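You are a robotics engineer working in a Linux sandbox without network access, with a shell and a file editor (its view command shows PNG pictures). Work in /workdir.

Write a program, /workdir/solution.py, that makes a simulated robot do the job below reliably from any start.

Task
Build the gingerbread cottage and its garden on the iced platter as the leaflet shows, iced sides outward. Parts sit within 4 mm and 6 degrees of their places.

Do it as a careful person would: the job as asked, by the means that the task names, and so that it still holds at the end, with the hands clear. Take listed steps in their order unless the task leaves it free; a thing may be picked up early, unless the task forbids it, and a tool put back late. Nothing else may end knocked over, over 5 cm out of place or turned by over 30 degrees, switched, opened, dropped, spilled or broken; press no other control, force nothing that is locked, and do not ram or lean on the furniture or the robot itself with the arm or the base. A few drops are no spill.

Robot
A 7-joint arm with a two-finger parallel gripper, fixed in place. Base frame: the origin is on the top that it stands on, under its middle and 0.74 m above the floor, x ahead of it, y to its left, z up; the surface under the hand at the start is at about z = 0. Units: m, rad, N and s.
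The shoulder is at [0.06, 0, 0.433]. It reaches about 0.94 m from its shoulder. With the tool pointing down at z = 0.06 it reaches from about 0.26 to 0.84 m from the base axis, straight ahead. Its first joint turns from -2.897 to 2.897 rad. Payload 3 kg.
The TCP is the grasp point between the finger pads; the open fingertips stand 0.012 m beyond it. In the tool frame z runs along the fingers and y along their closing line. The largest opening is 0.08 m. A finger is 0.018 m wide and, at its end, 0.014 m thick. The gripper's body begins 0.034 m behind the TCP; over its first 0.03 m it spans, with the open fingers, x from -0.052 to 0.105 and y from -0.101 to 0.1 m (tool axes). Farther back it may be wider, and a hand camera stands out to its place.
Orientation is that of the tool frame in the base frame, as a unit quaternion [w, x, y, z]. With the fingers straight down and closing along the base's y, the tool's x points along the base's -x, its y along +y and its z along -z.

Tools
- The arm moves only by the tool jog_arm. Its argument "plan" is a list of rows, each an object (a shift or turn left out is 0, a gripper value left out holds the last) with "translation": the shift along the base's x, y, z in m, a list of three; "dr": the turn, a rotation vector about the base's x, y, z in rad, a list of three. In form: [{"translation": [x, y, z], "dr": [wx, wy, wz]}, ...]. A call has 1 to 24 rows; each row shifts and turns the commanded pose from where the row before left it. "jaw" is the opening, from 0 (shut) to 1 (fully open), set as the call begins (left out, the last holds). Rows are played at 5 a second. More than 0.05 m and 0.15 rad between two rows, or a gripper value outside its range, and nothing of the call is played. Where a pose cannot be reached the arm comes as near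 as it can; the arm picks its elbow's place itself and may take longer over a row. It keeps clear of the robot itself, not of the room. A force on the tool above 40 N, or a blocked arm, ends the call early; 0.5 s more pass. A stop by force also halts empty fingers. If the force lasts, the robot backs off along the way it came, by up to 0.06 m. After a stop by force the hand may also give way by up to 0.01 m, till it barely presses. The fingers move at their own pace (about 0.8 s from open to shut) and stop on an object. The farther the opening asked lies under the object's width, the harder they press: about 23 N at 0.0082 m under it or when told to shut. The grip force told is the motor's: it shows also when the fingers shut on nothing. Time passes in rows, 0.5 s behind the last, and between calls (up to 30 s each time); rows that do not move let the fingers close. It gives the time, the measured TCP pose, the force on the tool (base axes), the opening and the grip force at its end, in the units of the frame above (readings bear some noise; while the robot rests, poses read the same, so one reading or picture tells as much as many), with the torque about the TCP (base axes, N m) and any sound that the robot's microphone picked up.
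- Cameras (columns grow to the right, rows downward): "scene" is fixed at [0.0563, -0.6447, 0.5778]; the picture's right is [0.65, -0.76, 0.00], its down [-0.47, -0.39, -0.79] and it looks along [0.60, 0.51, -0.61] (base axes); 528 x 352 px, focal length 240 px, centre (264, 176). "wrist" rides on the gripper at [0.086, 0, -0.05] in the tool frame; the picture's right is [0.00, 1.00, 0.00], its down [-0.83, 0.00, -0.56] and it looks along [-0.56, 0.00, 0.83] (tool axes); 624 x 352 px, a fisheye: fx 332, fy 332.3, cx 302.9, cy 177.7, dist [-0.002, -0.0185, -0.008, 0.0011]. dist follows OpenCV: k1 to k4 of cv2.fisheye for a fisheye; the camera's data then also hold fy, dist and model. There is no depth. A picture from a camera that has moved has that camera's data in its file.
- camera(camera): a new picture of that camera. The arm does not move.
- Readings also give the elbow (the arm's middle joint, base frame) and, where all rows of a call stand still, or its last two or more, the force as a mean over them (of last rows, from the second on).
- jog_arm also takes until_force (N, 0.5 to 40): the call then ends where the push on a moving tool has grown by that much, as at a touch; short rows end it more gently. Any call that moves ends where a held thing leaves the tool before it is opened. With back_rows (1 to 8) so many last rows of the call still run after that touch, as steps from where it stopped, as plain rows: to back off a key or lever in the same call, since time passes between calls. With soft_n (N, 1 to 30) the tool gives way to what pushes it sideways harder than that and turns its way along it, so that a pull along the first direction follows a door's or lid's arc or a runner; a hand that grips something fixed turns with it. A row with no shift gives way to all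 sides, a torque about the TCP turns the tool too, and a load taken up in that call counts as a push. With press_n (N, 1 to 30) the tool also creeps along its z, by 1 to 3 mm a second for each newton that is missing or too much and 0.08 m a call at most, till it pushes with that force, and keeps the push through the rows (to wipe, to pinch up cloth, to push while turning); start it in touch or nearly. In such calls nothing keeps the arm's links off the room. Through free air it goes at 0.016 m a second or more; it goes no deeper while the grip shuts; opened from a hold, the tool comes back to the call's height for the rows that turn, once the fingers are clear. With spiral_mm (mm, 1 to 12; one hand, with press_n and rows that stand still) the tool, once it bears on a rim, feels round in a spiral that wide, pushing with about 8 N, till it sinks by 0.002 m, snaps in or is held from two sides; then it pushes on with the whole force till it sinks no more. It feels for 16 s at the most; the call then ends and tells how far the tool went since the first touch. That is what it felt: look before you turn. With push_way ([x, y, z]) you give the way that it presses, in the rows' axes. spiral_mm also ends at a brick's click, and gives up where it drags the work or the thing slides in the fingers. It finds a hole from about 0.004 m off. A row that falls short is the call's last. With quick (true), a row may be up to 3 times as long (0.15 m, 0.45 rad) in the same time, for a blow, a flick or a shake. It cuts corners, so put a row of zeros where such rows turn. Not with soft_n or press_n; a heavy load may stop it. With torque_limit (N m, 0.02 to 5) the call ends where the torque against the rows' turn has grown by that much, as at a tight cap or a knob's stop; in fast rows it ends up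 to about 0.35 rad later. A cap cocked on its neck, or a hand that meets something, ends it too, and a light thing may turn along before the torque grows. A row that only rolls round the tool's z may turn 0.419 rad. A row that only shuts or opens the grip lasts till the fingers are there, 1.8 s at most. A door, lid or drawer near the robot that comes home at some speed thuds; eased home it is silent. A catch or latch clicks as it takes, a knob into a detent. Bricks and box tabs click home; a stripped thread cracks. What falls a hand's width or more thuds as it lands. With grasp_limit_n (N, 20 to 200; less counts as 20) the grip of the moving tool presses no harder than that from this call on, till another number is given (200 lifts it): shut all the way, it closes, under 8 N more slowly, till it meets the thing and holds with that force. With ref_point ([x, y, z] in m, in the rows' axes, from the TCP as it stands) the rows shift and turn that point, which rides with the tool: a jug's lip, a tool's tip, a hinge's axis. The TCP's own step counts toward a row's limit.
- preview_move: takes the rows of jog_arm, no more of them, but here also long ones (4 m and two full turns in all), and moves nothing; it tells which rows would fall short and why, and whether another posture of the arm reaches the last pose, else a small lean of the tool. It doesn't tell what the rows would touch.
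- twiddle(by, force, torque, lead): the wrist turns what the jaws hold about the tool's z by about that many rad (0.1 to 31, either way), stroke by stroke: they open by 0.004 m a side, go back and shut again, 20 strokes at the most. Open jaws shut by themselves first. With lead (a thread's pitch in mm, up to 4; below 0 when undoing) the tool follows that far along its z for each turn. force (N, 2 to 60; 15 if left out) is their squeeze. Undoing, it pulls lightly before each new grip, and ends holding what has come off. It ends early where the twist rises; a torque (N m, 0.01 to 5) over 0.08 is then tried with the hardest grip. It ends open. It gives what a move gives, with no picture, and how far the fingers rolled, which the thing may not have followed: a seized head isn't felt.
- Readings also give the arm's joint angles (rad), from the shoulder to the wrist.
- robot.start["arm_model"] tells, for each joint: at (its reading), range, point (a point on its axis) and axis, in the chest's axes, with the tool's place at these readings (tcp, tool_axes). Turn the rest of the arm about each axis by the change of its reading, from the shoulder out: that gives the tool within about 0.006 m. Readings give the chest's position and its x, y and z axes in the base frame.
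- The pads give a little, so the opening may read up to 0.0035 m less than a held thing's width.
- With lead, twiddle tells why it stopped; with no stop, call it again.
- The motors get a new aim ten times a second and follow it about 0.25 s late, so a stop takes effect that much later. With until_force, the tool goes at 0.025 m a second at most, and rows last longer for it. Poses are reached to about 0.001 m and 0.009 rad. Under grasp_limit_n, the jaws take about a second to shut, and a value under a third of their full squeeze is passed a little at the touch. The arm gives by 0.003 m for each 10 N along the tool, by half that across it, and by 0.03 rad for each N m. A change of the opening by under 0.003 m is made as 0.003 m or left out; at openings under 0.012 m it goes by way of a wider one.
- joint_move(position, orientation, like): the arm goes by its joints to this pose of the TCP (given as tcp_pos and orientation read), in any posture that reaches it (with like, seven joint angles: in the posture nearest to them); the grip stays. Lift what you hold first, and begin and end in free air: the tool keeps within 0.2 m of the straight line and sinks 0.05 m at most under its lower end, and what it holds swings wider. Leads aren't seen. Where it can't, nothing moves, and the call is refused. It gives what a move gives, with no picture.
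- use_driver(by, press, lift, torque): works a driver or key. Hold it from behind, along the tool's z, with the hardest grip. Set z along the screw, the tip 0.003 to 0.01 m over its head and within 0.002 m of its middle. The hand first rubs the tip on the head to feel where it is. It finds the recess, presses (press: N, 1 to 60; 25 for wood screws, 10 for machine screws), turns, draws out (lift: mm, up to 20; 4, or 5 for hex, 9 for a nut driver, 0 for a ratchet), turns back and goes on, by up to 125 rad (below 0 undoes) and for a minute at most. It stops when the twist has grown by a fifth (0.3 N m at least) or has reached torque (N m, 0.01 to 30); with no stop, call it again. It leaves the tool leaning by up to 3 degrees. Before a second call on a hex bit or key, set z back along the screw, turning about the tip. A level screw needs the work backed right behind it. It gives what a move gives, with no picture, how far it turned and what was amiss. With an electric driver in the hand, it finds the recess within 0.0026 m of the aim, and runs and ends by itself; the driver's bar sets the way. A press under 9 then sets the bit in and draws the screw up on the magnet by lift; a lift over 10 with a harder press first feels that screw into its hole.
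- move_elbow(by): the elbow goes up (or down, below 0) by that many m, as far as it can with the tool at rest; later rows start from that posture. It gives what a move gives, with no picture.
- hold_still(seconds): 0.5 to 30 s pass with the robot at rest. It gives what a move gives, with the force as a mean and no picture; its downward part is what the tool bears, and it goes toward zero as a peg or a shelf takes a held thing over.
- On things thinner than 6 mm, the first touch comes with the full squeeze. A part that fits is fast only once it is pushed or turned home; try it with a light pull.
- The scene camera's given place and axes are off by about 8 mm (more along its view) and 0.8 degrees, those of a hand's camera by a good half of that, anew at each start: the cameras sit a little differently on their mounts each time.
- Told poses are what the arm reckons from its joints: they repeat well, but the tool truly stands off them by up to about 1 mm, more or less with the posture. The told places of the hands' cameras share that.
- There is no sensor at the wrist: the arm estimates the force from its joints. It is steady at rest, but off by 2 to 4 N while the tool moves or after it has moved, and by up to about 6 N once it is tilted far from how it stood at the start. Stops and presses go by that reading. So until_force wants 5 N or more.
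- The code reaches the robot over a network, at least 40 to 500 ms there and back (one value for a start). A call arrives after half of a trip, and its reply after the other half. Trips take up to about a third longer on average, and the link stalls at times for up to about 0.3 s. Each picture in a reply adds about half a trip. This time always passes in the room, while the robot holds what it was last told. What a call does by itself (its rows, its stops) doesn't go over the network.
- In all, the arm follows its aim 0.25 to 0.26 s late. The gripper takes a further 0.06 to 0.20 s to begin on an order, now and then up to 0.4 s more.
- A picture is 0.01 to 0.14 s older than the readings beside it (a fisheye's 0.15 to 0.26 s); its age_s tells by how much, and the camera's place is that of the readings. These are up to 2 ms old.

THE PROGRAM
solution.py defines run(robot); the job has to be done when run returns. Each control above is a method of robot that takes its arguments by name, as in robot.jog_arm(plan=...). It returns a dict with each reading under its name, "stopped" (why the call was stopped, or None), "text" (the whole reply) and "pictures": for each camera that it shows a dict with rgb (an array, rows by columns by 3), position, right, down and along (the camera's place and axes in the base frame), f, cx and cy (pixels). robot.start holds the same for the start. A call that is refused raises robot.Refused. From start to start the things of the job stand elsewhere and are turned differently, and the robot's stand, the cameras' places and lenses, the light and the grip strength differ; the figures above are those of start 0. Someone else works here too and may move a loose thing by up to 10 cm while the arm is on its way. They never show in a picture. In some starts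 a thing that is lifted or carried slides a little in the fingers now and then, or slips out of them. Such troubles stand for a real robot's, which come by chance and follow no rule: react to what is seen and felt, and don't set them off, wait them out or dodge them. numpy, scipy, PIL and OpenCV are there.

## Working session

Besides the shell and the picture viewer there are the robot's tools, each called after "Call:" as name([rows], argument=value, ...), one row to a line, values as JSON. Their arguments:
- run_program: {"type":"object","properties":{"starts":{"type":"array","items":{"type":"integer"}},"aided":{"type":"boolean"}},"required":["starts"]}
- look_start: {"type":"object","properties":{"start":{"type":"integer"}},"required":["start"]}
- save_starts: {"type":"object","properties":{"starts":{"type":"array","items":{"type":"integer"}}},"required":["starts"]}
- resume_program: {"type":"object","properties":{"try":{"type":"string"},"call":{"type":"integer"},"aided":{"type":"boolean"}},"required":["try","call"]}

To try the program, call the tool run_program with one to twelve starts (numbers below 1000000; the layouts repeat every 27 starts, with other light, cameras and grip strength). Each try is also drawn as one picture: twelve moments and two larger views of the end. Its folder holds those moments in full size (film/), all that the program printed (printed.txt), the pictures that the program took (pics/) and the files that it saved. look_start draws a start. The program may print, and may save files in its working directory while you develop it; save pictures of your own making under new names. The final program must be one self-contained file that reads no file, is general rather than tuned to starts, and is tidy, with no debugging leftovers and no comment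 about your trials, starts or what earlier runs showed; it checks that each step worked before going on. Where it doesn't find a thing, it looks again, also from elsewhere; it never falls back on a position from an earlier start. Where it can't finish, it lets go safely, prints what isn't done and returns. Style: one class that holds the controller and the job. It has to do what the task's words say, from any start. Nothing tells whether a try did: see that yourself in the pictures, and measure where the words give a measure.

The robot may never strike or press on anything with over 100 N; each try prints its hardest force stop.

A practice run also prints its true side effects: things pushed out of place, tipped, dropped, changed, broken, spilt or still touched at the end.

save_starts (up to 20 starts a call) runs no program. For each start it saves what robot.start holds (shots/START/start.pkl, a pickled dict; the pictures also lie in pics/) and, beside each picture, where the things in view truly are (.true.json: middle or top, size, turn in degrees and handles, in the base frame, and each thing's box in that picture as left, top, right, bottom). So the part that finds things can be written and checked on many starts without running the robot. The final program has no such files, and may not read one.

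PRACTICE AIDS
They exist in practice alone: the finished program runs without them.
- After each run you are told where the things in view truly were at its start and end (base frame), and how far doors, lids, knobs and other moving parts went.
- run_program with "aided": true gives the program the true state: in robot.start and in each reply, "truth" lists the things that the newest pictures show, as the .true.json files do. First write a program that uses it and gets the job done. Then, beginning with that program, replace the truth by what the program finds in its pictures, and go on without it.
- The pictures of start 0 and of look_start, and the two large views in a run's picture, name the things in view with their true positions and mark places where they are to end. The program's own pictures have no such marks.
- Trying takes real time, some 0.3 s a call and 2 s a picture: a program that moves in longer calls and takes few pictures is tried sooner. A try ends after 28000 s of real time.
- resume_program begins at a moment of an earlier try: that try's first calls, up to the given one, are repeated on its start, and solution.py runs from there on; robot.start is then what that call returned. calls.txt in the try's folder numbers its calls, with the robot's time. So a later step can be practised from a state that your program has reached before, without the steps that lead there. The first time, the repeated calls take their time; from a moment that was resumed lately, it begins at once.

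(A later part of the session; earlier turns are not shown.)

Call:
run_program(starts=[108,109,110,112,117,130,113,115,119,122,131,120], aided=true)

```text
start 108: the program ran to its end; ended at 329 s after 137 calls; force stops 0; side effects: none; picture: runs/030_start108/film.png
truly, at the start (base frame, m): gingerbread door gable middle [0.515, -0.05, 0.071], turned 90.0 degrees; gingerbread heart gable middle [0.435, -0.05, 0.071], turned 90.0 degrees; gingerbread wall middle [0.52, 0.485, 0.045], turned 90.0 degrees; gingerbread wall middle [0.6, 0.485, 0.045], turned 90.0 degrees; gingerbread roof middle [0.6, -0.05, 0.053], turned 90.0 degrees; gingerbread roof middle [0.68, -0.05, 0.053], turned 90.0 degrees; striped candy stick middle [0.685, 0.235, 0.027], turned 179.0 degrees; forked gingerbread tree middle [0.435, 0.445, 0.056], turned 90.0 degrees; arched gingerbread tree middle [0.435, 0.55, 0.056], turned 90.0 degrees; gingerbread fence middle [0.68, 0.445, 0.031], turned 90.0 degrees; gingerbread fence middle [0.68, 0.55, 0.031], turned 90.0 degrees; yellow flower lollipop middle [0.52, 0.595, 0.046], turned 90.0 degrees; pink flower lollipop middle [0.6, 0.595, 0.046], turned 90.0 degrees; gingerbread cottage leaflet middle [0.251, 0.218, 0.133], turned 85.0 degrees; iced platter middle [0.52, 0.235, 0.025], turned 90.0 degrees; green pastry board middle [0.56, 0.235, 0.014], turned 90.0 degrees
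truly, at the end (base frame, m): gingerbread door gable middle [0.534, 0.189, 0.083], turned 90.0 degrees; gingerbread heart gable middle [0.456, 0.19, 0.083], turned -90.0 degrees; gingerbread wall middle [0.526, 0.417, 0.027], turned -18.0 degrees; gingerbread wall middle [0.6, 0.485, 0.045], turned 90.0 degrees; gingerbread roof middle [0.6, -0.05, 0.053], turned 90.0 degrees; gingerbread roof middle [0.68, -0.05, 0.053], turned 90.0 degrees; striped candy stick middle [0.685, 0.235, 0.027], turned -180.0 degrees; forked gingerbread tree middle [0.435, 0.445, 0.056], turned 90.0 degrees; arched gingerbread tree middle [0.435, 0.55, 0.056], turned 90.0 degrees; gingerbread fence middle [0.68, 0.445, 0.031], turned 90.0 degrees; gingerbread fence middle [0.68, 0.55, 0.031], turned 90.0 degrees; yellow flower lollipop middle [0.52, 0.595, 0.046], turned 90.0 degrees; pink flower lollipop middle [0.6, 0.595, 0.046], turned 90.0 degrees; green pastry board middle [0.56, 0.235, 0.014], turned 90.0 degrees; iced platter middle [0.52, 0.235, 0.025], turned 90.0 degrees; gingerbread cottage leaflet middle [0.251, 0.218, 0.133], turned 85.0 degrees
Stopped: the wall did not get to its place: no grip takes the wall to its place
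Not in place: wall, wall, roof, roof, candy stick, forked tree, arched tree, fence, fence, yellow lollipop, pink lollipop

start 109: the program ran to its end; ended at 1806 s after 894 calls; force stops 0; side effects: gc flower0 broken; picture: runs/030_start109/film.png
truly, at the start (base frame, m): gingerbread door gable middle [0.415, 0.05, 0.071], turned 90.0 degrees; gingerbread heart gable middle [0.335, 0.05, 0.071], turned 90.0 degrees; gingerbread wall middle [0.42, 0.585, 0.045], turned 90.0 degrees; gingerbread wall middle [0.5, 0.585, 0.045], turned 90.0 degrees; gingerbread roof middle [0.5, 0.05, 0.053], turned 90.0 degrees; gingerbread roof middle [0.58, 0.05, 0.053], turned 90.0 degrees; striped candy stick middle [0.585, 0.335, 0.027], turned 179.0 degrees; forked gingerbread tree middle [0.335, 0.545, 0.056], turned 90.0 degrees; arched gingerbread tree middle [0.335, 0.65, 0.056], turned 90.0 degrees; gingerbread fence middle [0.58, 0.545, 0.031], turned 90.0 degrees; gingerbread fence middle [0.58, 0.65, 0.031], turned 90.0 degrees; yellow flower lollipop middle [0.42, 0.695, 0.046], turned 90.0 degrees; pink flower lollipop middle [0.5, 0.695, 0.046], turned 90.0 degrees; iced platter middle [0.42, 0.335, 0.025], turned 90.0 degrees; green pastry board middle [0.46, 0.335, 0.014], turned 90.0 degrees; gingerbread cottage leaflet middle [0.156, 0.447, 0.133], turned 89.0 degrees
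truly, at the end (base frame, m): gingerbread door gable middle [0.433, 0.291, 0.083], turned 91.0 degrees; gingerbread heart gable middle [0.357, 0.29, 0.083], turned -90.0 degrees; gingerbread wall middle [0.395, 0.33, 0.057], turned -179.0 degrees; gingerbread wall middle [0.395, 0.251, 0.057], turned 1.0 degrees; gingerbread roof middle [0.395, 0.259, 0.115], turned 1.0 degrees; gingerbread roof middle [0.395, 0.323, 0.115], turned -179.0 degrees; striped candy stick middle [0.395, 0.291, 0.149], turned -89.0 degrees; forked gingerbread tree middle [0.379, 0.436, 0.068], turned -90.0 degrees; arched gingerbread tree middle [0.379, 0.435, 0.068], turned -180.0 degrees; gingerbread fence middle [0.493, 0.341, 0.043], turned -90.0 degrees; gingerbread fence middle [0.494, 0.241, 0.043], turned 90.0 degrees; yellow flower lollipop middle [0.478, 0.417, 0.057], turned 90.0 degrees; pink flower lollipop middle [0.5, 0.695, 0.046], turned 90.0 degrees; green pastry board middle [0.46, 0.335, 0.014], turned 90.0 degrees; iced platter middle [0.42, 0.335, 0.025], turned 90.0 degrees; gingerbread cottage leaflet middle [0.156, 0.447, 0.133], turned 89.0 degrees
Stopped: the yellow lollipop did not get to its place: the yellow lollipop is not where it was
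Not in place: yellow lollipop, pink lollipop

start 110: the program ran to its end; ended at 994 s after 469 calls; force stops 0; side effects: gc roof0 broken; picture: runs/030_start110/film.png
truly, at the start (base frame, m): gingerbread door gable middle [0.515, -0.1, 0.071], turned 90.0 degrees; gingerbread heart gable middle [0.435, -0.1, 0.071], turned 90.0 degrees; gingerbread wall middle [0.52, 0.435, 0.045], turned 90.0 degrees; gingerbread wall middle [0.6, 0.435, 0.045], turned 90.0 degrees; gingerbread roof middle [0.6, -0.1, 0.053], turned 90.0 degrees; gingerbread roof middle [0.68, -0.1, 0.053], turned 90.0 degrees; striped candy stick middle [0.685, 0.185, 0.027], turned 179.0 degrees; forked gingerbread tree middle [0.435, 0.395, 0.056], turned 90.0 degrees; arched gingerbread tree middle [0.435, 0.5, 0.056], turned 90.0 degrees; gingerbread fence middle [0.68, 0.395, 0.031], turned 90.0 degrees; gingerbread fence middle [0.68, 0.5, 0.031], turned 90.0 degrees; yellow flower lollipop middle [0.52, 0.545, 0.046], turned 90.0 degrees; pink flower lollipop middle [0.6, 0.545, 0.046], turned 90.0 degrees; gingerbread cottage leaflet middle [0.252, 0.15, 0.133], turned 93.0 degrees; iced platter middle [0.52, 0.185, 0.025], turned 90.0 degrees; green pastry board middle [0.56, 0.185, 0.014], turned 90.0 degrees
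truly, at the end (base frame, m): gingerbread door gable middle [0.532, 0.141, 0.083], turned 90.0 degrees; gingerbread heart gable middle [0.457, 0.141, 0.083], turned -90.0 degrees; gingerbread wall middle [0.494, 0.101, 0.057], turned 0.0 degrees; gingerbread wall middle [0.495, 0.182, 0.057], turned 180.0 degrees; gingerbread roof middle [0.533, 0.038, 0.029], turned -171.0 degrees; gingerbread roof middle [0.68, -0.1, 0.053], turned 90.0 degrees; striped candy stick middle [0.685, 0.185, 0.027], turned 180.0 degrees; forked gingerbread tree middle [0.435, 0.395, 0.056], turned 90.0 degrees; arched gingerbread tree middle [0.435, 0.5, 0.056], turned 90.0 degrees; gingerbread fence middle [0.68, 0.395, 0.031], turned 90.0 degrees; gingerbread fence middle [0.68, 0.5, 0.031], turned 90.0 degrees; yellow flower lollipop middle [0.52, 0.545, 0.046], turned 90.0 degrees; pink flower lollipop middle [0.6, 0.545, 0.046], turned 90.0 degrees; iced platter middle [0.52, 0.186, 0.025], turned 90.0 degrees; green pastry board middle [0.56, 0.185, 0.014], turned 90.0 degrees; gingerbread cottage leaflet middle [0.252, 0.15, 0.133], turned 93.0 degrees
Stopped: the roof did not get to its place: no grip takes the roof to its place
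Not in place: roof, roof, candy stick, forked tree, arched tree, fence, fence, yellow lollipop, pink lollipop

start 112: the program ran to its end; ended at 7376 s after 2734 calls; force stops 0; side effects: none; picture: runs/030_start112/film.png
truly, at the start (base frame, m): gingerbread door gable middle [0.293, -0.294, 0.071], turned 45.0 degrees; gingerbread heart gable middle [0.237, -0.237, 0.071], turned 45.0 degrees; gingerbread wall middle [0.675, 0.081, 0.045], turned 45.0 degrees; gingerbread wall middle [0.732, 0.025, 0.045], turned 45.0 degrees; gingerbread roof middle [0.353, -0.354, 0.053], turned 45.0 degrees; gingerbread roof middle [0.41, -0.41, 0.053], turned 45.0 degrees; striped candy stick middle [0.615, -0.212, 0.027], turned 134.0 degrees; forked gingerbread tree middle [0.587, 0.113, 0.056], turned 45.0 degrees; arched gingerbread tree middle [0.661, 0.187, 0.056], turned 45.0 degrees; gingerbread fence middle [0.76, -0.06, 0.031], turned 45.0 degrees; gingerbread fence middle [0.834, 0.014, 0.031], turned 45.0 degrees; yellow flower lollipop middle [0.753, 0.159, 0.046], turned 45.0 degrees; pink flower lollipop middle [0.81, 0.102, 0.046], turned 45.0 degrees; iced platter middle [0.498, -0.096, 0.025], turned 45.0 degrees; green pastry board middle [0.527, -0.124, 0.014], turned 45.0 degrees; gingerbread cottage leaflet middle [0.333, 0.111, 0.133], turned 45.0 degrees
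truly, at the end (base frame, m): gingerbread door gable middle [0.475, -0.137, 0.083], turned 45.0 degrees; gingerbread heart gable middle [0.422, -0.082, 0.083], turned -135.0 degrees; gingerbread wall middle [0.477, -0.081, 0.057], turned 133.0 degrees; gingerbread wall middle [0.42, -0.138, 0.057], turned -46.0 degrees; gingerbread roof middle [0.411, -0.115, 0.116], turned -42.0 degrees; gingerbread roof middle [0.533, -0.07, 0.067], turned 138.0 degrees; striped candy stick middle [0.615, -0.212, 0.027], turned 135.0 degrees; forked gingerbread tree middle [0.587, 0.113, 0.056], turned 45.0 degrees; arched gingerbread tree middle [0.661, 0.187, 0.056], turned 45.0 degrees; gingerbread fence middle [0.76, -0.06, 0.031], turned 45.0 degrees; gingerbread fence middle [0.834, 0.014, 0.031], turned 45.0 degrees; yellow flower lollipop middle [0.753, 0.159, 0.046], turned 45.0 degrees; pink flower lollipop middle [0.81, 0.102, 0.046], turned 45.0 degrees; green pastry board middle [0.527, -0.124, 0.014], turned 45.0 degrees; iced platter middle [0.498, -0.095, 0.025], turned 45.0 degrees
Stopped: the door gable did not get to its place: the heart gable was not found
Not in place: door gable, heart gable, wall, roof, roof, candy stick, forked tree, arched tree, fence, fence, yellow lollipop, pink lollipop

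start 117: the program ran to its end; ended at 1950 s after 1048 calls; force stops 0; side effects: none; picture: runs/030_start117/film.png
truly, at the start (base frame, m): gingerbread door gable middle [0.465, 0.0, 0.071], turned 90.0 degrees; gingerbread heart gable middle [0.385, 0.0, 0.071], turned 90.0 degrees; gingerbread wall middle [0.47, 0.535, 0.045], turned 90.0 degrees; gingerbread wall middle [0.55, 0.535, 0.045], turned 90.0 degrees; gingerbread roof middle [0.55, 0.0, 0.053], turned 90.0 degrees; gingerbread roof middle [0.63, 0.0, 0.053], turned 90.0 degrees; striped candy stick middle [0.635, 0.285, 0.027], turned 179.0 degrees; forked gingerbread tree middle [0.385, 0.495, 0.056], turned 90.0 degrees; arched gingerbread tree middle [0.385, 0.6, 0.056], turned 90.0 degrees; gingerbread fence middle [0.63, 0.495, 0.031], turned 90.0 degrees; gingerbread fence middle [0.63, 0.6, 0.031], turned 90.0 degrees; yellow flower lollipop middle [0.47, 0.645, 0.046], turned 90.0 degrees; pink flower lollipop middle [0.55, 0.645, 0.046], turned 90.0 degrees; iced platter middle [0.47, 0.285, 0.025], turned 90.0 degrees; gingerbread cottage leaflet middle [0.225, 0.223, 0.133], turned 91.0 degrees; green pastry board middle [0.51, 0.285, 0.014], turned 90.0 degrees
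truly, at the end (base frame, m): gingerbread door gable middle [0.483, 0.24, 0.083], turned 90.0 degrees; gingerbread heart gable middle [0.407, 0.24, 0.083], turned -90.0 degrees; gingerbread wall middle [0.445, 0.28, 0.057], turned -180.0 degrees; gingerbread wall middle [0.446, 0.201, 0.057], turned 0.0 degrees; gingerbread roof middle [0.446, 0.208, 0.115], turned 0.0 degrees; gingerbread roof middle [0.446, 0.272, 0.115], turned -180.0 degrees; striped candy stick middle [0.446, 0.24, 0.149], turned -90.0 degrees; forked gingerbread tree middle [0.429, 0.386, 0.068], turned -89.0 degrees; arched gingerbread tree middle [0.429, 0.385, 0.068], turned -180.0 degrees; gingerbread fence middle [0.542, 0.291, 0.043], turned -90.0 degrees; gingerbread fence middle [0.543, 0.191, 0.043], turned 90.0 degrees; yellow flower lollipop middle [0.536, 0.357, 0.057], turned 86.0 degrees; pink flower lollipop middle [0.509, 0.403, 0.058], turned -90.0 degrees; iced platter middle [0.47, 0.285, 0.025], turned 90.0 degrees; green pastry board middle [0.51, 0.285, 0.014], turned 90.0 degrees; gingerbread cottage leaflet middle [0.225, 0.223, 0.133], turned 91.0 degrees
Stopped: the yellow lollipop did not get to its place: it slipped from the fingers
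Not in place: yellow lollipop

start 130: the program ran to its end; ended at 1861 s after 951 calls; force stops 0; side effects: none; picture: runs/030_start130/film.png
truly, at the start (base frame, m): gingerbread door gable middle [0.465, -0.05, 0.071], turned 90.0 degrees; gingerbread heart gable middle [0.385, -0.05, 0.071], turned 90.0 degrees; gingerbread wall middle [0.47, 0.485, 0.045], turned 90.0 degrees; gingerbread wall middle [0.55, 0.485, 0.045], turned 90.0 degrees; gingerbread roof middle [0.55, -0.05, 0.053], turned 90.0 degrees; gingerbread roof middle [0.63, -0.05, 0.053], turned 90.0 degrees; striped candy stick middle [0.635, 0.235, 0.027], turned 179.0 degrees; forked gingerbread tree middle [0.385, 0.445, 0.056], turned 90.0 degrees; arched gingerbread tree middle [0.385, 0.55, 0.056], turned 90.0 degrees; gingerbread fence middle [0.63, 0.445, 0.031], turned 90.0 degrees; gingerbread fence middle [0.63, 0.55, 0.031], turned 90.0 degrees; yellow flower lollipop middle [0.47, 0.595, 0.046], turned 90.0 degrees; pink flower lollipop middle [0.55, 0.595, 0.046], turned 90.0 degrees; iced platter middle [0.47, 0.235, 0.025], turned 90.0 degrees; green pastry board middle [0.51, 0.235, 0.014], turned 90.0 degrees; gingerbread cottage leaflet middle [0.222, 0.249, 0.133], turned 92.0 degrees
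truly, at the end (base frame, m): gingerbread door gable middle [0.483, 0.19, 0.083], turned 90.0 degrees; gingerbread heart gable middle [0.407, 0.19, 0.083], turned -90.0 degrees; gingerbread wall middle [0.444, 0.23, 0.057], turned 180.0 degrees; gingerbread wall middle [0.445, 0.15, 0.057], turned 0.0 degrees; gingerbread roof middle [0.445, 0.158, 0.115], turned 0.0 degrees; gingerbread roof middle [0.446, 0.222, 0.115], turned -180.0 degrees; striped candy stick middle [0.445, 0.19, 0.149], turned 90.0 degrees; forked gingerbread tree middle [0.429, 0.336, 0.068], turned -90.0 degrees; arched gingerbread tree middle [0.429, 0.335, 0.068], turned 180.0 degrees; gingerbread fence middle [0.543, 0.24, 0.043], turned -90.0 degrees; gingerbread fence middle [0.543, 0.141, 0.043], turned 90.0 degrees; yellow flower lollipop middle [0.53, 0.31, 0.058], turned 90.0 degrees; pink flower lollipop middle [0.51, 0.348, 0.058], turned 93.0 degrees; iced platter middle [0.47, 0.235, 0.025], turned 90.0 degrees; green pastry board middle [0.51, 0.235, 0.014], turned 90.0 degrees; gingerbread cottage leaflet middle [0.222, 0.249, 0.133], turned 92.0 degrees
Stopped: the pink lollipop did not get to its place: it does not stay there
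Not in place: pink lollipop

start 113: the simulator could not run this start; take another

start 115: the program ran to its end; ended at 1161 s after 610 calls; force stops 0; side effects: none; picture: runs/030_start115/film.png
truly, at the start (base frame, m): gingerbread door gable middle [0.415, 0.05, 0.071], turned 90.0 degrees; gingerbread heart gable middle [0.335, 0.05, 0.071], turned 90.0 degrees; gingerbread wall middle [0.42, 0.585, 0.045], turned 90.0 degrees; gingerbread wall middle [0.5, 0.585, 0.045], turned 90.0 degrees; gingerbread roof middle [0.5, 0.05, 0.053], turned 90.0 degrees; gingerbread roof middle [0.58, 0.05, 0.053], turned 90.0 degrees; striped candy stick middle [0.585, 0.335, 0.027], turned 179.0 degrees; forked gingerbread tree middle [0.335, 0.545, 0.056], turned 90.0 degrees; arched gingerbread tree middle [0.335, 0.65, 0.056], turned 90.0 degrees; gingerbread fence middle [0.58, 0.545, 0.031], turned 90.0 degrees; gingerbread fence middle [0.58, 0.65, 0.031], turned 90.0 degrees; yellow flower lollipop middle [0.42, 0.695, 0.046], turned 90.0 degrees; pink flower lollipop middle [0.5, 0.695, 0.046], turned 90.0 degrees; gingerbread cottage leaflet middle [0.145, 0.401, 0.133], turned 87.0 degrees; iced platter middle [0.42, 0.335, 0.025], turned 90.0 degrees; green pastry board middle [0.46, 0.335, 0.014], turned 90.0 degrees
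truly, at the end (base frame, m): gingerbread door gable middle [0.433, 0.29, 0.083], turned 90.0 degrees; gingerbread heart gable middle [0.357, 0.29, 0.083], turned -90.0 degrees; gingerbread wall middle [0.394, 0.33, 0.057], turned -180.0 degrees; gingerbread wall middle [0.395, 0.251, 0.057], turned 0.0 degrees; gingerbread roof middle [0.395, 0.258, 0.115], turned 0.0 degrees; gingerbread roof middle [0.395, 0.323, 0.115], turned -180.0 degrees; striped candy stick middle [0.395, 0.29, 0.149], turned 90.0 degrees; forked gingerbread tree middle [0.379, 0.435, 0.068], turned 90.0 degrees; arched gingerbread tree middle [0.379, 0.435, 0.068], turned 180.0 degrees; gingerbread fence middle [0.493, 0.34, 0.043], turned -90.0 degrees; gingerbread fence middle [0.493, 0.24, 0.043], turned 90.0 degrees; yellow flower lollipop middle [0.48, 0.41, 0.058], turned 90.0 degrees; pink flower lollipop middle [0.46, 0.454, 0.058], turned -90.0 degrees; iced platter middle [0.42, 0.335, 0.025], turned 90.0 degrees; green pastry board middle [0.46, 0.335, 0.014], turned 90.0 degrees; gingerbread cottage leaflet middle [0.145, 0.401, 0.133], turned 87.0 degrees

start 119: the program ran to its end; ended at 4171 s after 1697 calls; force stops 0; side effects: none; picture: runs/030_start119/film.png
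truly, at the start (base frame, m): gingerbread door gable middle [0.515, -0.1, 0.071], turned 90.0 degrees; gingerbread heart gable middle [0.435, -0.1, 0.071], turned 90.0 degrees; gingerbread wall middle [0.52, 0.435, 0.045], turned 90.0 degrees; gingerbread wall middle [0.6, 0.435, 0.045], turned 90.0 degrees; gingerbread roof middle [0.6, -0.1, 0.053], turned 90.0 degrees; gingerbread roof middle [0.68, -0.1, 0.053], turned 90.0 degrees; striped candy stick middle [0.685, 0.185, 0.027], turned 179.0 degrees; forked gingerbread tree middle [0.435, 0.395, 0.056], turned 90.0 degrees; arched gingerbread tree middle [0.435, 0.5, 0.056], turned 90.0 degrees; gingerbread fence middle [0.68, 0.395, 0.031], turned 90.0 degrees; gingerbread fence middle [0.68, 0.5, 0.031], turned 90.0 degrees; yellow flower lollipop middle [0.52, 0.545, 0.046], turned 90.0 degrees; pink flower lollipop middle [0.6, 0.545, 0.046], turned 90.0 degrees; gingerbread cottage leaflet middle [0.244, 0.232, 0.133], turned 92.0 degrees; iced platter middle [0.52, 0.185, 0.025], turned 90.0 degrees; yellow t-shirt middle [0.042, 0.345, 0.032], its own corners (two of the hem, then the upper outer ends) [[0.103, 0.348, 0.002], [0.049, 0.342, 0.001], [0.008, 0.446, 0.001], [0.092, 0.267, 0.001]], the middle of its top edge [-0.041, 0.354, 0.003], 19% lying open
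truly, at the end (base frame, m): gingerbread door gable middle [0.533, 0.14, 0.083], turned 90.0 degrees; gingerbread heart gable middle [0.457, 0.14, 0.083], turned -90.0 degrees; gingerbread wall middle [0.495, 0.18, 0.057], turned -180.0 degrees; gingerbread wall middle [0.495, 0.101, 0.057], turned 0.0 degrees; gingerbread roof middle [0.494, 0.108, 0.115], turned 0.0 degrees; gingerbread roof middle [0.495, 0.172, 0.115], turned -180.0 degrees; striped candy stick middle [0.685, 0.185, 0.027], turned -180.0 degrees; forked gingerbread tree middle [0.479, 0.286, 0.068], turned 90.0 degrees; arched gingerbread tree middle [0.479, 0.286, 0.068], turned 0.0 degrees; gingerbread fence middle [0.593, 0.19, 0.043], turned -90.0 degrees; gingerbread fence middle [0.644, 0.327, 0.031], turned 90.0 degrees; green pastry board middle [0.56, 0.185, 0.014], turned 90.0 degrees; iced platter middle [0.52, 0.185, 0.025], turned 90.0 degrees
Stopped: the door gable did not get to its place: the door gable was not found
Not in place: door gable, heart gable, wall, wall, roof, candy stick, fence, yellow lollipop, pink lollipop

start 122: the program ran to its end; ended at 1600 s after 771 calls; force stops 0; side effects: none; picture: runs/030_start122/film.png
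truly, at the start (base frame, m): gingerbread door gable middle [0.515, -0.05, 0.071], turned 90.0 degrees; gingerbread heart gable middle [0.435, -0.05, 0.071], turned 90.0 degrees; gingerbread wall middle [0.52, 0.485, 0.045], turned 90.0 degrees; gingerbread wall middle [0.6, 0.485, 0.045], turned 90.0 degrees; gingerbread roof middle [0.6, -0.05, 0.053], turned 90.0 degrees; gingerbread roof middle [0.68, -0.05, 0.053], turned 90.0 degrees; striped candy stick middle [0.685, 0.235, 0.027], turned 179.0 degrees; forked gingerbread tree middle [0.435, 0.445, 0.056], turned 90.0 degrees; arched gingerbread tree middle [0.435, 0.55, 0.056], turned 90.0 degrees; gingerbread fence middle [0.68, 0.445, 0.031], turned 90.0 degrees; gingerbread fence middle [0.68, 0.55, 0.031], turned 90.0 degrees; yellow flower lollipop middle [0.52, 0.595, 0.046], turned 90.0 degrees; pink flower lollipop middle [0.6, 0.595, 0.046], turned 90.0 degrees; gingerbread cottage leaflet middle [0.248, 0.228, 0.133], turned 93.0 degrees; yellow t-shirt middle [0.042, 0.395, 0.032], its own corners (two of the hem, then the upper outer ends) [[0.102, 0.398, 0.002], [0.049, 0.392, 0.001], [0.008, 0.496, 0.001], [0.092, 0.317, 0.001]], the middle of its top edge [-0.041, 0.404, 0.003], 19% lying open; iced platter middle [0.52, 0.235, 0.025], turned 90.0 degrees
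truly, at the end (base frame, m): gingerbread door gable middle [0.534, 0.19, 0.083], turned 90.0 degrees; gingerbread heart gable middle [0.458, 0.19, 0.083], turned -90.0 degrees; gingerbread wall middle [0.496, 0.23, 0.057], turned 179.0 degrees; gingerbread wall middle [0.496, 0.15, 0.057], turned 0.0 degrees; gingerbread roof middle [0.495, 0.158, 0.115], turned 0.0 degrees; gingerbread roof middle [0.495, 0.222, 0.115], turned 180.0 degrees; striped candy stick middle [0.495, 0.19, 0.149], turned 90.0 degrees; forked gingerbread tree middle [0.479, 0.336, 0.068], turned -90.0 degrees; arched gingerbread tree middle [0.479, 0.335, 0.068], turned 0.0 degrees; gingerbread fence middle [0.593, 0.241, 0.043], turned -90.0 degrees; gingerbread fence middle [0.593, 0.141, 0.043], turned 90.0 degrees; yellow flower lollipop middle [0.58, 0.309, 0.058], turned 90.0 degrees; pink flower lollipop middle [0.561, 0.353, 0.058], turned -90.0 degrees; iced platter middle [0.52, 0.235, 0.025], turned 90.0 degrees; green pastry board middle [0.56, 0.235, 0.014], turned 90.0 degrees; gingerbread cottage leaflet middle [0.248, 0.228, 0.133], turned 93.0 degrees

start 131: the program ran to its end; ended at 1854 s after 865 calls; force stops 0; side effects: none; picture: runs/030_start131/film.png
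truly, at the start (base frame, m): gingerbread door gable middle [0.465, -0.05, 0.071], turned 90.0 degrees; gingerbread heart gable middle [0.385, -0.05, 0.071], turned 90.0 degrees; gingerbread wall middle [0.47, 0.485, 0.045], turned 90.0 degrees; gingerbread wall middle [0.55, 0.485, 0.045], turned 90.0 degrees; gingerbread roof middle [0.55, -0.05, 0.053], turned 90.0 degrees; gingerbread roof middle [0.63, -0.05, 0.053], turned 90.0 degrees; striped candy stick middle [0.635, 0.235, 0.027], turned 179.0 degrees; forked gingerbread tree middle [0.385, 0.445, 0.056], turned 90.0 degrees; arched gingerbread tree middle [0.385, 0.55, 0.056], turned 90.0 degrees; gingerbread fence middle [0.63, 0.445, 0.031], turned 90.0 degrees; gingerbread fence middle [0.63, 0.55, 0.031], turned 90.0 degrees; yellow flower lollipop middle [0.47, 0.595, 0.046], turned 90.0 degrees; pink flower lollipop middle [0.55, 0.595, 0.046], turned 90.0 degrees; gingerbread cottage leaflet middle [0.222, 0.255, 0.133], turned 93.0 degrees; iced platter middle [0.47, 0.235, 0.025], turned 90.0 degrees; green pastry board middle [0.51, 0.235, 0.014], turned 90.0 degrees
truly, at the end (base frame, m): gingerbread door gable middle [0.483, 0.146, 0.036], turned 164.0 degrees; gingerbread heart gable middle [0.354, 0.174, 0.044], turned -90.0 degrees; gingerbread wall middle [0.469, 0.525, 0.053], turned 90.0 degrees; gingerbread wall middle [0.55, 0.485, 0.045], turned 90.0 degrees; gingerbread roof middle [0.55, -0.05, 0.053], turned 90.0 degrees; gingerbread roof middle [0.63, -0.05, 0.053], turned 90.0 degrees; striped candy stick middle [0.635, 0.235, 0.027], turned -180.0 degrees; forked gingerbread tree middle [0.385, 0.446, 0.056], turned 91.0 degrees; arched gingerbread tree middle [0.385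, 0.55, 0.056], turned 90.0 degrees; gingerbread fence middle [0.63, 0.445, 0.031], turned 90.0 degrees; gingerbread fence middle [0.63, 0.55, 0.031], turned 90.0 degrees; pink flower lollipop middle [0.55, 0.595, 0.046], turned 90.0 degrees; iced platter middle [0.469, 0.22, 0.025], turned 90.0 degrees; green pastry board middle [0.51, 0.235, 0.014], turned 90.0 degrees; gingerbread cottage leaflet middle [0.222, 0.255, 0.133], turned 93.0 degrees
Stopped: the door gable did not get to its place: the door gable does not go home
Not in place: door gable, heart gable, wall, wall, roof, roof, candy stick, forked tree, arched tree, fence, fence, yellow lollipop, pink lollipop

start 120: the program ran to its end; ended at 948 s after 484 calls; force stops 0; side effects: none; picture: runs/030_start120/film.png
truly, at the start (base frame, m): gingerbread door gable middle [0.293, -0.294, 0.071], turned 45.0 degrees; gingerbread heart gable middle [0.237, -0.237, 0.071], turned 45.0 degrees; gingerbread wall middle [0.675, 0.081, 0.045], turned 45.0 degrees; gingerbread wall middle [0.732, 0.025, 0.045], turned 45.0 degrees; gingerbread roof middle [0.353, -0.354, 0.053], turned 45.0 degrees; gingerbread roof middle [0.41, -0.41, 0.053], turned 45.0 degrees; striped candy stick middle [0.615, -0.212, 0.027], turned 134.0 degrees; forked gingerbread tree middle [0.587, 0.113, 0.056], turned 45.0 degrees; arched gingerbread tree middle [0.661, 0.187, 0.056], turned 45.0 degrees; gingerbread fence middle [0.76, -0.06, 0.031], turned 45.0 degrees; gingerbread fence middle [0.834, 0.014, 0.031], turned 45.0 degrees; yellow flower lollipop middle [0.753, 0.159, 0.046], turned 45.0 degrees; iced platter middle [0.498, -0.096, 0.025], turned 45.0 degrees; green pastry board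 middle [0.527, -0.124, 0.014], turned 45.0 degrees
truly, at the end (base frame, m): gingerbread door gable middle [0.476, -0.137, 0.083], turned 45.0 degrees; gingerbread heart gable middle [0.422, -0.082, 0.083], turned -135.0 degrees; gingerbread wall middle [0.478, -0.082, 0.057], turned 135.0 degrees; gingerbread wall middle [0.421, -0.138, 0.057], turned -45.0 degrees; gingerbread roof middle [0.426, -0.131, 0.115], turned -45.0 degrees; gingerbread roof middle [0.472, -0.088, 0.115], turned 135.0 degrees; striped candy stick middle [0.449, -0.109, 0.149], turned 45.0 degrees; forked gingerbread tree middle [0.54, 0.003, 0.068], turned -135.0 degrees; arched gingerbread tree middle [0.539, 0.004, 0.068], turned 135.0 degrees; gingerbread fence middle [0.554, -0.143, 0.043], turned -135.0 degrees; gingerbread fence middle [0.482, -0.214, 0.043], turned 45.0 degrees; yellow flower lollipop middle [0.594, -0.085, 0.058], turned 45.0 degrees; pink flower lollipop middle [0.61, -0.04, 0.058], turned 45.0 degrees; iced platter middle [0.498, -0.096, 0.025], turned 45.0 degrees; green pastry board middle [0.527, -0.124, 0.014], turned 45.0 degrees; gingerbread cottage leaflet middle [0.337, 0.128, 0.133], turned 45.0 degrees
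```

```bash
cd /workdir; ls runs | grep 030; for s in 108 110; do echo == $s; grep -v ' found ' runs/030_start$s/log.txt | cut -c1-190 | head -48; done
```

```text
030_start108
030_start109
030_start110
030_start112
030_start115
030_start117
030_start119
030_start120
030_start122
030_start130
030_start131
== 108
[21 37] cal 5 [ 0.8  0.8  0.4 -0.1  0.1  0.1] [519.2 235.   -0.    0.   -0.    0.2] [90. 89. 66.] [-0.8  0.  -0.1]
[50 88] recognise 15 True 124.5
[50 88] plan door gable grip [ 0.  0. 98.] [ 0.  0. -1.] [1. 0. 0.] goal [ 13. -45.  24.  -0.   0.   0.] 2.5
[55 127]  meas door gable [  -6.  -285.2   11.1   -0.    -0.    -0. ] d [-0.8  0.1 -0.9 -0.  -0.   0.1] 374 0.82 arm [-0.2 -0.1  0.1] true [  -5. -285.   71.] y90.0 t0
[63 145]  release [ 13.3 -45.7  24.1  -0.1   0.1  -0.1] [1.0, 0.5, 0.7] arm [-0.1  0.1 -0.2] 391 true [ 15. -46.  84.] y90.0 t0
[75 169]  meas door gable [ 13.8 -45.6  23.6  -0.   -0.3   0. ] d [ 0.4  0.2 -0.5  0.1 -0.4  0.1] 626 0.65 arm [ 0.2 -0.3 -0.6] true [ 15. -46.  83.] y90.0 t0
[75 169] plan heart gable grip [ 0.  0. 98.] [ 0.  0. -1.] [1. 0. 0.] goal [-63. -45.  24.   0.  -0. 180.] 0.7
[81 182]  meas heart gable [ -86.1 -284.7   10.8    0.1   -0.1    0. ] d [-0.7  0.7 -1.1  0.1 -0.1  0.2] 320 0.87 arm [-0.2 -0.3  0.1] true [ -85. -285.   71.] y90.0 t0
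[91 206]  release [-63.7 -45.3  24.2  -0.2   0.6 179.9] [-0.1, -1.6, 0.8] arm [ 0.  -0.6  0. ] 270 true [-63. -44.  84.] y-90.0 t0
[105 229]  meas heart gable [ -63.5  -44.5   23.5    0.1    0.1 -179.9] d [-0.3 -0.8 -0.7 -0.5 -0.1  0.2] 600 0.72 arm [-0.2 -0.5 -0.1] true [-63. -45.  83.] y-90.0 t0
[105 229] plan wall grip [ 0.  0. 60.] [ 0.  0. -1.] [1. 0. 0.] goal [-25.  -5.  24.  -0.   0.  90.] 0.2
[111 241]  meas wall [  0.1 249.8  11.2  -0.1  -0.1   0.1] d [ 0.2 -0.8 -0.7 -0.1 -0.1  0.1] 299 0.76 arm [-0.4  0.2  0.4] true [  1. 250.  45.] y90.0 t0
[117 258] STOP jog_arm stopped in row 20: the held thing left the tool; the commanded pose is now the measured one [0.0, 1.4, 0.7] []
[117 258] TROUBLE Dropped('it slipped from the fingers')
[117 258] LOST wall
[135 287] recognise 5 False 6.9
[135 287] REVIEW door:0.70/801 hear:0.78/526 wall:0.88/1383 wall:0.82/756 roof:0.88/68 roof:0.93/30 cand:0.90/349 fork:0.83/561 arch:0.76/331 fenc:0.85/278 fenc:0.86/380 yell:0.61/114 pink:0
[136 297] NOPLAN wall 0 6.3
[136 297] TROUBLE Stuck('no grip takes the wall to its place')
[136 297] NOPLAN wall 0 6.4
[136 297] TROUBLE Stuck('no grip takes the wall to its place')
[136 297] NOPLAN wall 0 6.3
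[136 297] TROUBLE Stuck('no grip takes the wall to its place')
[136 297] NOPLAN wall 0 6.3
[136 297] TROUBLE Stuck('no grip takes the wall to its place')
[136 297] NOPLAN wall 0 6.5
[136 297] TROUBLE Stuck('no grip takes the wall to its place')
[136 297] NOPLAN wall 0 6.2
[136 297] TROUBLE Stuck('no grip takes the wall to its place')
[136 297] NOPLAN wall 0 6.5
[136 297] TROUBLE Stuck('no grip takes the wall to its place')
[136 297] NOPLAN wall 0 6.3
[136 297] TROUBLE Stuck('no grip takes the wall to its place')
[136 297] NOPLAN wall 0 6.2
[136 297] TROUBLE Stuck('no grip takes the wall to its place')
[136 297] NOPLAN wall 0 6.2
[136 297] TROUBLE Stuck('no grip takes the wall to its place')
[136 297] NOPLAN wall 0 6.3
[136 297] TROUBLE Stuck('no grip takes the wall to its place')
[136 297] NOPLAN wall 0 6.3
[136 297] TROUBLE Stuck('no grip takes the wall to its place')
[136 297] NOPLAN wall 0 6.2
[136 297] TROUBLE Stuck('no grip takes the wall to its place')
[136 297] NOPLAN wall 0 6.6
[136 297] TROUBLE Stuck('no grip takes the wall to its place')
[136 297] NOPLAN wall 0 6.2
[136 297] TROUBLE Stuck('no grip takes the wall to its place')
[136 297] NOPLAN wall 0 6.4
== 110
[21 32] cal 5 [ 2.9 -0.5  8.3 -0.2  0.1  0. ] [519.7 185.8  -0.    0.   -0.   -0.2] [87. 95. 77.] [-0.5  0.2  0.1]
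[51 78] recognise 15 True 127.0
[51 78] plan door gable grip [ 0.  0. 98.] [ 0.  0. -1.] [1. 0. 0.] goal [ 13. -45.  24.  -0.   0.  -0.] 2.1
[56 115]  meas door gable [  -4.  -285.3   11.4   -0.    -0.2   -0. ] d [ 1.1 -0.1 -0.5 -0.  -0.2 -0. ] 418 0.84 arm [-0.2  0.1  0.3] true [  -4. -286.   71.] y90.0 t0
[64 132]  release [ 12.2 -44.9  24.    0.   -0.   -0.3] [0.5, 0.3, 0.0] arm [-0.1  0.2 -0.1] 332 true [ 13. -46.  84.] y90.0 t0
[76 153]  meas door gable [ 11.7 -44.4  23.3   0.4   0.2  -0.4] d [-0.4  0.5 -0.7  0.3  0.2 -0.1] 516 0.57 arm [ 0.8 -0.5 -0.2] true [ 13. -46.  83.] y90.0 t0
[76 153] plan heart gable grip [ 0.  0. 98.] [ 0.  0. -1.] [1. 0. 0.] goal [-63. -45.  24.   0.   0. 180.] 0.7
[82 164]  meas heart gable [ -84.3 -285.4   11.2    0.1   -0.1    0. ] d [ 1.2 -0.  -0.8  0.1 -0.1  0.1] 347 0.9 arm [-0.2  0.2 -0.1] true [ -84. -286.   71.] y90.0 t0
[87 174]  GRIPF 23.4 6.5 true [ -83. -286.   87.] y90.0 t1
[92 184]  release [ -62.3  -44.9   24.2    0.2   -0.1 -179.7] [-0.8, 0.3, -0.3] arm [0.2 0.1 0.2] 238 true [-62. -45.  83.] y-90.0 t0
[106 204]  meas heart gable [ -62.1  -44.8   22.6    0.1   -0.  -179.9] d [-0.2 -0.1 -1.6 -0.  -0.1 -0.1] 412 0.71 arm [ 0.2 -0.5  0.4] true [-61. -45.  83.] y-90.0 t0
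[106 204] plan wall grip [ 0.  0. 60.] [ 0.  0. -1.] [1. 0. 0.] goal [-25.  -5.  24.  -0.   0.  90.] 0.2
[114 226]  meas wall [ -0.2 250.1  11.9   0.2  -0.2  -0.1] d [ 0.  -0.4 -0.   0.2 -0.2 -0.1] 332 0.81 arm [ 0.9 -0.4  0.6] true [ -0. 249.  45.] y90.0 t0
[119 236]  GRIPF 24.1 6.3 true [ -1. 249.  62.] y90.0 t0
[125 251]  release [-24.8  -4.8  24.3   0.2  -0.3  89.9] [-0.8, 1.0, -0.1] arm [-0.2  0.3 -0.1] 295 true [-24.  -5.  58.] y180.0 t0
[139 274]  meas wall [-23.8  -1.   22.3   2.4  -3.   89.7] d [ 3.8 -1.  -2.  -0.2 -3.2 -0.2] 251 0.72 arm [ 0.5 -0.3 -0.1] true [-24.  -5.  57.] y180.0 t0
[139 274] plan wall grip [ 0.  0. 60.] [ 0.  0. -1.] [1. 0. 0.] goal [-25. -85.  24.   0.   0. -90.] 0.3
[147 296]  meas wall [ 79.9 250.1  12.1   0.2  -0.3  -0.2] d [-0.1 -0.3  0.1  0.2 -0.3 -0.1] 325 0.8 arm [ 1.1 -0.3  0.3] true [ 80. 249.  45.] y90.0 t0
[159 326]  release [-25.  -85.   25.   -0.3   0.1 -89.7] [-0.3, -1.3, -0.1] arm [-0.1 -0.2 -0.7] 227 true [-24. -85.  59.] y0.0 t0
[173 358]  meas wall [-24.8 -83.1  22.7   1.1   1.  -90. ] d [-2.   0.2 -2.3  0.3  1.5 -0.2] 265 0.75 arm [ 0.1  0.4 -0.4] true [-24. -85.  57.] y0.0 t0
[173 358] plan roof grip [ 0.  0. 73.] [ 0.  0. -1.] [1. 0. 0.] goal [ -25.  -105.8   86.8  -35.2  -35.2  -84.9] 0.6
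[177 366]  meas roof [  80.7 -285.1   11.3    0.1   -0.1   -0.1] d [ 0.8  0.2 -0.6  0.1 -0.1 -0.2] 208 0.88 arm [ 0.5 -0.1  0.1] true [  81. -286.   53.] y90.0 t0
[184 384] STOP jog_arm stopped in row 11: the held thing left the tool; the commanded pose is now the measured one [0.5, -2.9, -1.1] []
[184 384] TROUBLE Dropped('it slipped from the fingers')
[184 384] LOST roof
[201 406] recognise 5 False 6.6
[212 428]  meas door gable [ 12.2 -33.1  30.5   4.4  -3.6   0.8] d [-0.1 -0.1  2.  -0.   0.1 -0.1] 398 0.63 arm [0.6 0.  0.9] true [  9. -38.  87.] y91.0 t5
[224 450]  meas wall [-25.5   2.8  28.6  -0.3  -7.5  95.8] d [-0.5  0.5  0.8  0.4 -0.4  0.2] 283 0.65 arm [ 0.3 -0.  -0.2] true [-28.  -1.  62.] y-174.0 t6
[236 478]  meas wall [-25.1 -78.6  25.    2.1   1.  -83.8] d [-0.2  0.3  0.2  0.1  0.1 -0.1] 292 0.72 arm [ 0.3  0.4 -0.2] true [-25. -81.  58.] y6.0 t2
[236 478] REVIEW door:0.63/635!OFF hear:0.63/415 wall:0.65/434!OFF wall:0.72/407!OFF roof:0.91/216 roof:0.91/774 cand:0.85/223 fork:0.72/355 arch:0.49/213 fenc:0.70/183 fenc:0.78/185 yell:0.
[237 479] plan wall grip [ 0.  0. 60.] [ 0.  0. -1.] [-1.  0.  0.] goal [  -0.2  250.5   12.     0.    -0.  -180. ] 0.2
[243 492]  meas wall [-25.5   2.7  28.7  -0.4  -7.6  95.6] d [-0.   0.   0.1 -0.1  0.  -0.1] 135 0.71 arm [0.5 0.1 0.3] true [-28.  -1.  62.] y-174.0 t6
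[252 514]  release [  -0.8  250.3   11.5   -0.5   -0.3 -180. ] [-0.3, -0.9, 1.9] arm [0. 0. 0.] 0 true [  1. 250.  46.] y-90.0 t0
[266 536]  meas wall [ -0.3 250.8   7.    0.   -0.1 179.8] d [-0.5 -0.5 -4.6 -0.2  0.3 -0.2] 475 0.81 arm [ 1.3 -0.1  0.4] true [ -0. 250.  45.] y-90.0 t0
[266 536] plan wall grip [ 0.  0. 60.] [ 0.  0. -1.] [1. 0. 0.] goal [  -5.1 -285.2   12.    -0.     0.   180. ] 0.2
[272 545]  meas wall [-25.  -78.9  24.9   2.1   1.2 -84.3] d [ 0.3  0.  -0.1 -0.1  0.1 -0.5] 154 0.87 arm [-0.2 -0.5  0.3] true [-24. -81.  58.] y6.0 t2
[281 566]  release [  -5.1 -285.4   12.3   -0.2    0.4  179.9] [0.1, -1.7, 2.2] arm [-0.  0.  0.] 0 true [  -5. -285.   46.] y-90.0 t0
[295 587]  meas wall [  -4.9 -285.    10.8   -0.1    0.2  179.9] d [-0.2 -0.4 -1.5 -0.1 -0.1  0. ] 479 0.84 arm [ 0.2 -0.4  0. ] true [  -5. -286.   45.] y-90.0 t0
[295 587] plan door gable grip [ 0.  0. 98.] [ 0.  0. -1.] [1. 0. 0.] goal [ 13. -45.  24.  -0.   0.  -0.] 1.4
[301 598]  meas door gable [ 12.2 -33.1  30.5   4.4  -3.6   0.8] d [ 0.  0. -0.  0. -0.  0.] 180 0.31 arm [-1.  -0.1  1.2] true [ 14. -36.  87.] y90.0 t4
[301 598] TROUBLE Stuck('the door gable is not where it was')
[301 598] LOST door gable
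[318 625] recognise 5 False 6.3
[318 625] REVIEW door:0.62/1393 hear:0.74/1293 wall:0.80/514 wall:0.76/712 roof:0.83/433 roof:0.85/763 cand:0.86/359 fork:0.71/493 arch:0.69/394 fenc:0.75/190 fenc:0.80/253 yell:0.62/84 pink
[319 633] plan door gable grip [ 0.  0. 98.] [ 0.  0. -1.] [1. 0. 0.] goal [ 13. -45.  24.  -0.   0.  -0.] 0.8
[324 644]  meas door gable [ 14.8 -32.3  28.3   3.9  -1.3  -0.3] d [ 0.1 -0.3 -0.2 -0.2 -0.3 -0.3] 294 0.52 arm [ 0.  -0.   0.2] true [ 14. -36.  87.] y90.0 t4
[332 659]  release [ 12.4 -45.1  24.    0.2   0.2   0.2] [-0.3, 1.6, 0.3] arm [ 0.4 -0.1  0.2] 217 true [ 13. -45.  83.] y90.0 t0
[344 680]  meas door gable [ 12.5 -44.7  23.5  -0.2  -0.7   1.3] d [ 0.1  0.3 -0.5 -0.4 -0.9  1.1] 356 0.48 arm [ 0.2 -0.9 -0.1] true [ 13. -45.  83.] y90.0 t0
```

```bash
cd /workdir; for s in 108 109 110 112 117 130 115 119 122 131 120; do echo == $s; grep -E 'TROUBLE|STOP|SWING' runs/030_start$s/log.txt | cut -c1-170 | uniq -f2 | head -6; done
```

```text
== 108
[117 258] STOP jog_arm stopped in row 20: the held thing left the tool; the commanded pose is now the measured one [0.0, 1.4, 0.7] []
[117 258] TROUBLE Dropped('it slipped from the fingers')
[136 297] TROUBLE Stuck('no grip takes the wall to its place')
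== 109
[166 352] STOP jog_arm stopped in row 7: the force on the tool changed by as much as was asked; the commanded pose now lies on the row's line, as far alo [2.8, -0.8, 1.6]
[169 356] STOP jog_arm stopped in row 5: the force on the tool changed by as much as was asked; the commanded pose now lies on the row's line, as far alo [1.1, -1.2, 2.3]
[172 361] STOP jog_arm stopped in row 5: the force on the tool changed by as much as was asked; the commanded pose now lies on the row's line, as far alo [1.0, 0.3, 2.6] 
[175 365] STOP jog_arm stopped in row 5: the force on the tool changed by as much as was asked; the commanded pose now lies on the row's line, as far alo [-1.2, -1.0, 1.0
[178 369] STOP jog_arm stopped in row 5: the force on the tool changed by as much as was asked; the commanded pose now lies on the row's line, as far alo [2.4, -0.6, 1.3]
[181 374] STOP jog_arm stopped in row 5: the force on the tool changed by as much as was asked; the commanded pose now lies on the row's line, as far alo [0.2, 0.0, 3.2] 
== 110
[184 384] STOP jog_arm stopped in row 11: the held thing left the tool; the commanded pose is now the measured one [0.5, -2.9, -1.1] []
[184 384] TROUBLE Dropped('it slipped from the fingers')
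[301 598] TROUBLE Stuck('the door gable is not where it was')
[468 961] TROUBLE Stuck('no grip takes the roof to its place')
== 112
[220 432] STOP jog_arm stopped in row 5: the force on the tool changed by as much as was asked; the commanded pose now lies on the row's line, as far alo [3.8, 0.1, 5.2] 
[230 448] TROUBLE Stuck('the roof is not where it was')
[352 742] TROUBLE Stuck('the roof was not found')
[428 960] TROUBLE Stuck('the heart gable was not found')
[1577 4202] TROUBLE Stuck('the door gable was not found')
[1820 4908] TROUBLE Stuck('the heart gable was not found')
== 117
[91 180] STOP jog_arm stopped in row 10: the held thing left the tool; the commanded pose is now the measured one [-0.2, -2.4, 1.3] []
[91 180] TROUBLE Dropped('it slipped from the fingers')
[366 694] STOP jog_arm stopped in row 5: the force on the tool changed by as much as was asked; the commanded pose now lies on the row's line, as far alo [-0.6, -1.3, -0.
== 130
== 115
[282 553] STOP jog_arm stopped in row 7: the force on the tool changed by as much as was asked; the commanded pose now lies on the row's line, as far alo [-0.3, 0.5, 0.3]
[285 557] STOP jog_arm stopped in row 5: the force on the tool changed by as much as was asked; the commanded pose now lies on the row's line, as far alo [-0.8, -1.0, 2.3
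== 119
[356 694] STOP jog_arm stopped in row 16: the held thing left the tool; the commanded pose is now the measured one [-0.6, -2.0, -0.9] []
[356 694] TROUBLE Dropped('it slipped from the fingers')
[486 1019] TROUBLE Stuck('the fence was not found')
[572 1241] TROUBLE Stuck('the door gable was not found')
[1376 3268] TROUBLE Stuck('the roof is not where it was')
[1465 3500] TROUBLE Stuck('the roof was not found')
== 122
[92 203] STOP jog_arm stopped in row 7: the force on the tool changed by as much as was asked; the commanded pose now lies on the row's line, as far alo [1.1, 1.1, 0.0] [
[188 417] STOP jog_arm stopped in row 4: the force on the tool changed by as much as was asked; the commanded pose now lies on the row's line, as far alo [-1.2, 1.9, 0.8]
[269 577] STOP jog_arm stopped in row 8: the force on the tool changed by as much as was asked; the commanded pose now lies on the row's line, as far alo [0.2, 0.7, -0.5]
[272 582] STOP jog_arm stopped in row 6: the force on the tool changed by as much as was asked; the commanded pose now lies on the row's line, as far alo [0.9, 0.7, -1.6]
[713 1493] STOP jog_arm stopped in row 6: the force on the tool changed by as much as was asked; the commanded pose now lies on the row's line, as far alo [0.7, 0.7, -0.1
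== 131
[125 273] STOP jog_arm stopped in row 7: the force on the tool changed by as much as was asked; the commanded pose now lies on the row's line, as far alo [3.0, -0.1, 1.5]
[128 278] STOP jog_arm stopped in row 6: the force on the tool changed by as much as was asked; the commanded pose now lies on the row's line, as far alo [2.1, 0.1, 0.0] 
[131 282] STOP jog_arm stopped in row 5: the force on the tool changed by as much as was asked; the commanded pose now lies on the row's line, as far alo [1.0, 0.4, 1.8] 
[134 287] STOP jog_arm stopped in row 5: the force on the tool changed by as much as was asked; the commanded pose now lies on the row's line, as far alo [1.6, -0.9, 0.6]
[137 293] STOP jog_arm stopped in row 11: the force on the tool changed by as much as was asked; the commanded pose now lies on the row's line, as far al [4.3, -1.1, 1.7]
[140 297] STOP jog_arm stopped in row 7: the force on the tool changed by as much as was asked; the commanded pose now lies on the row's line, as far alo [1.6, -0.5, 3.2]
== 120
```

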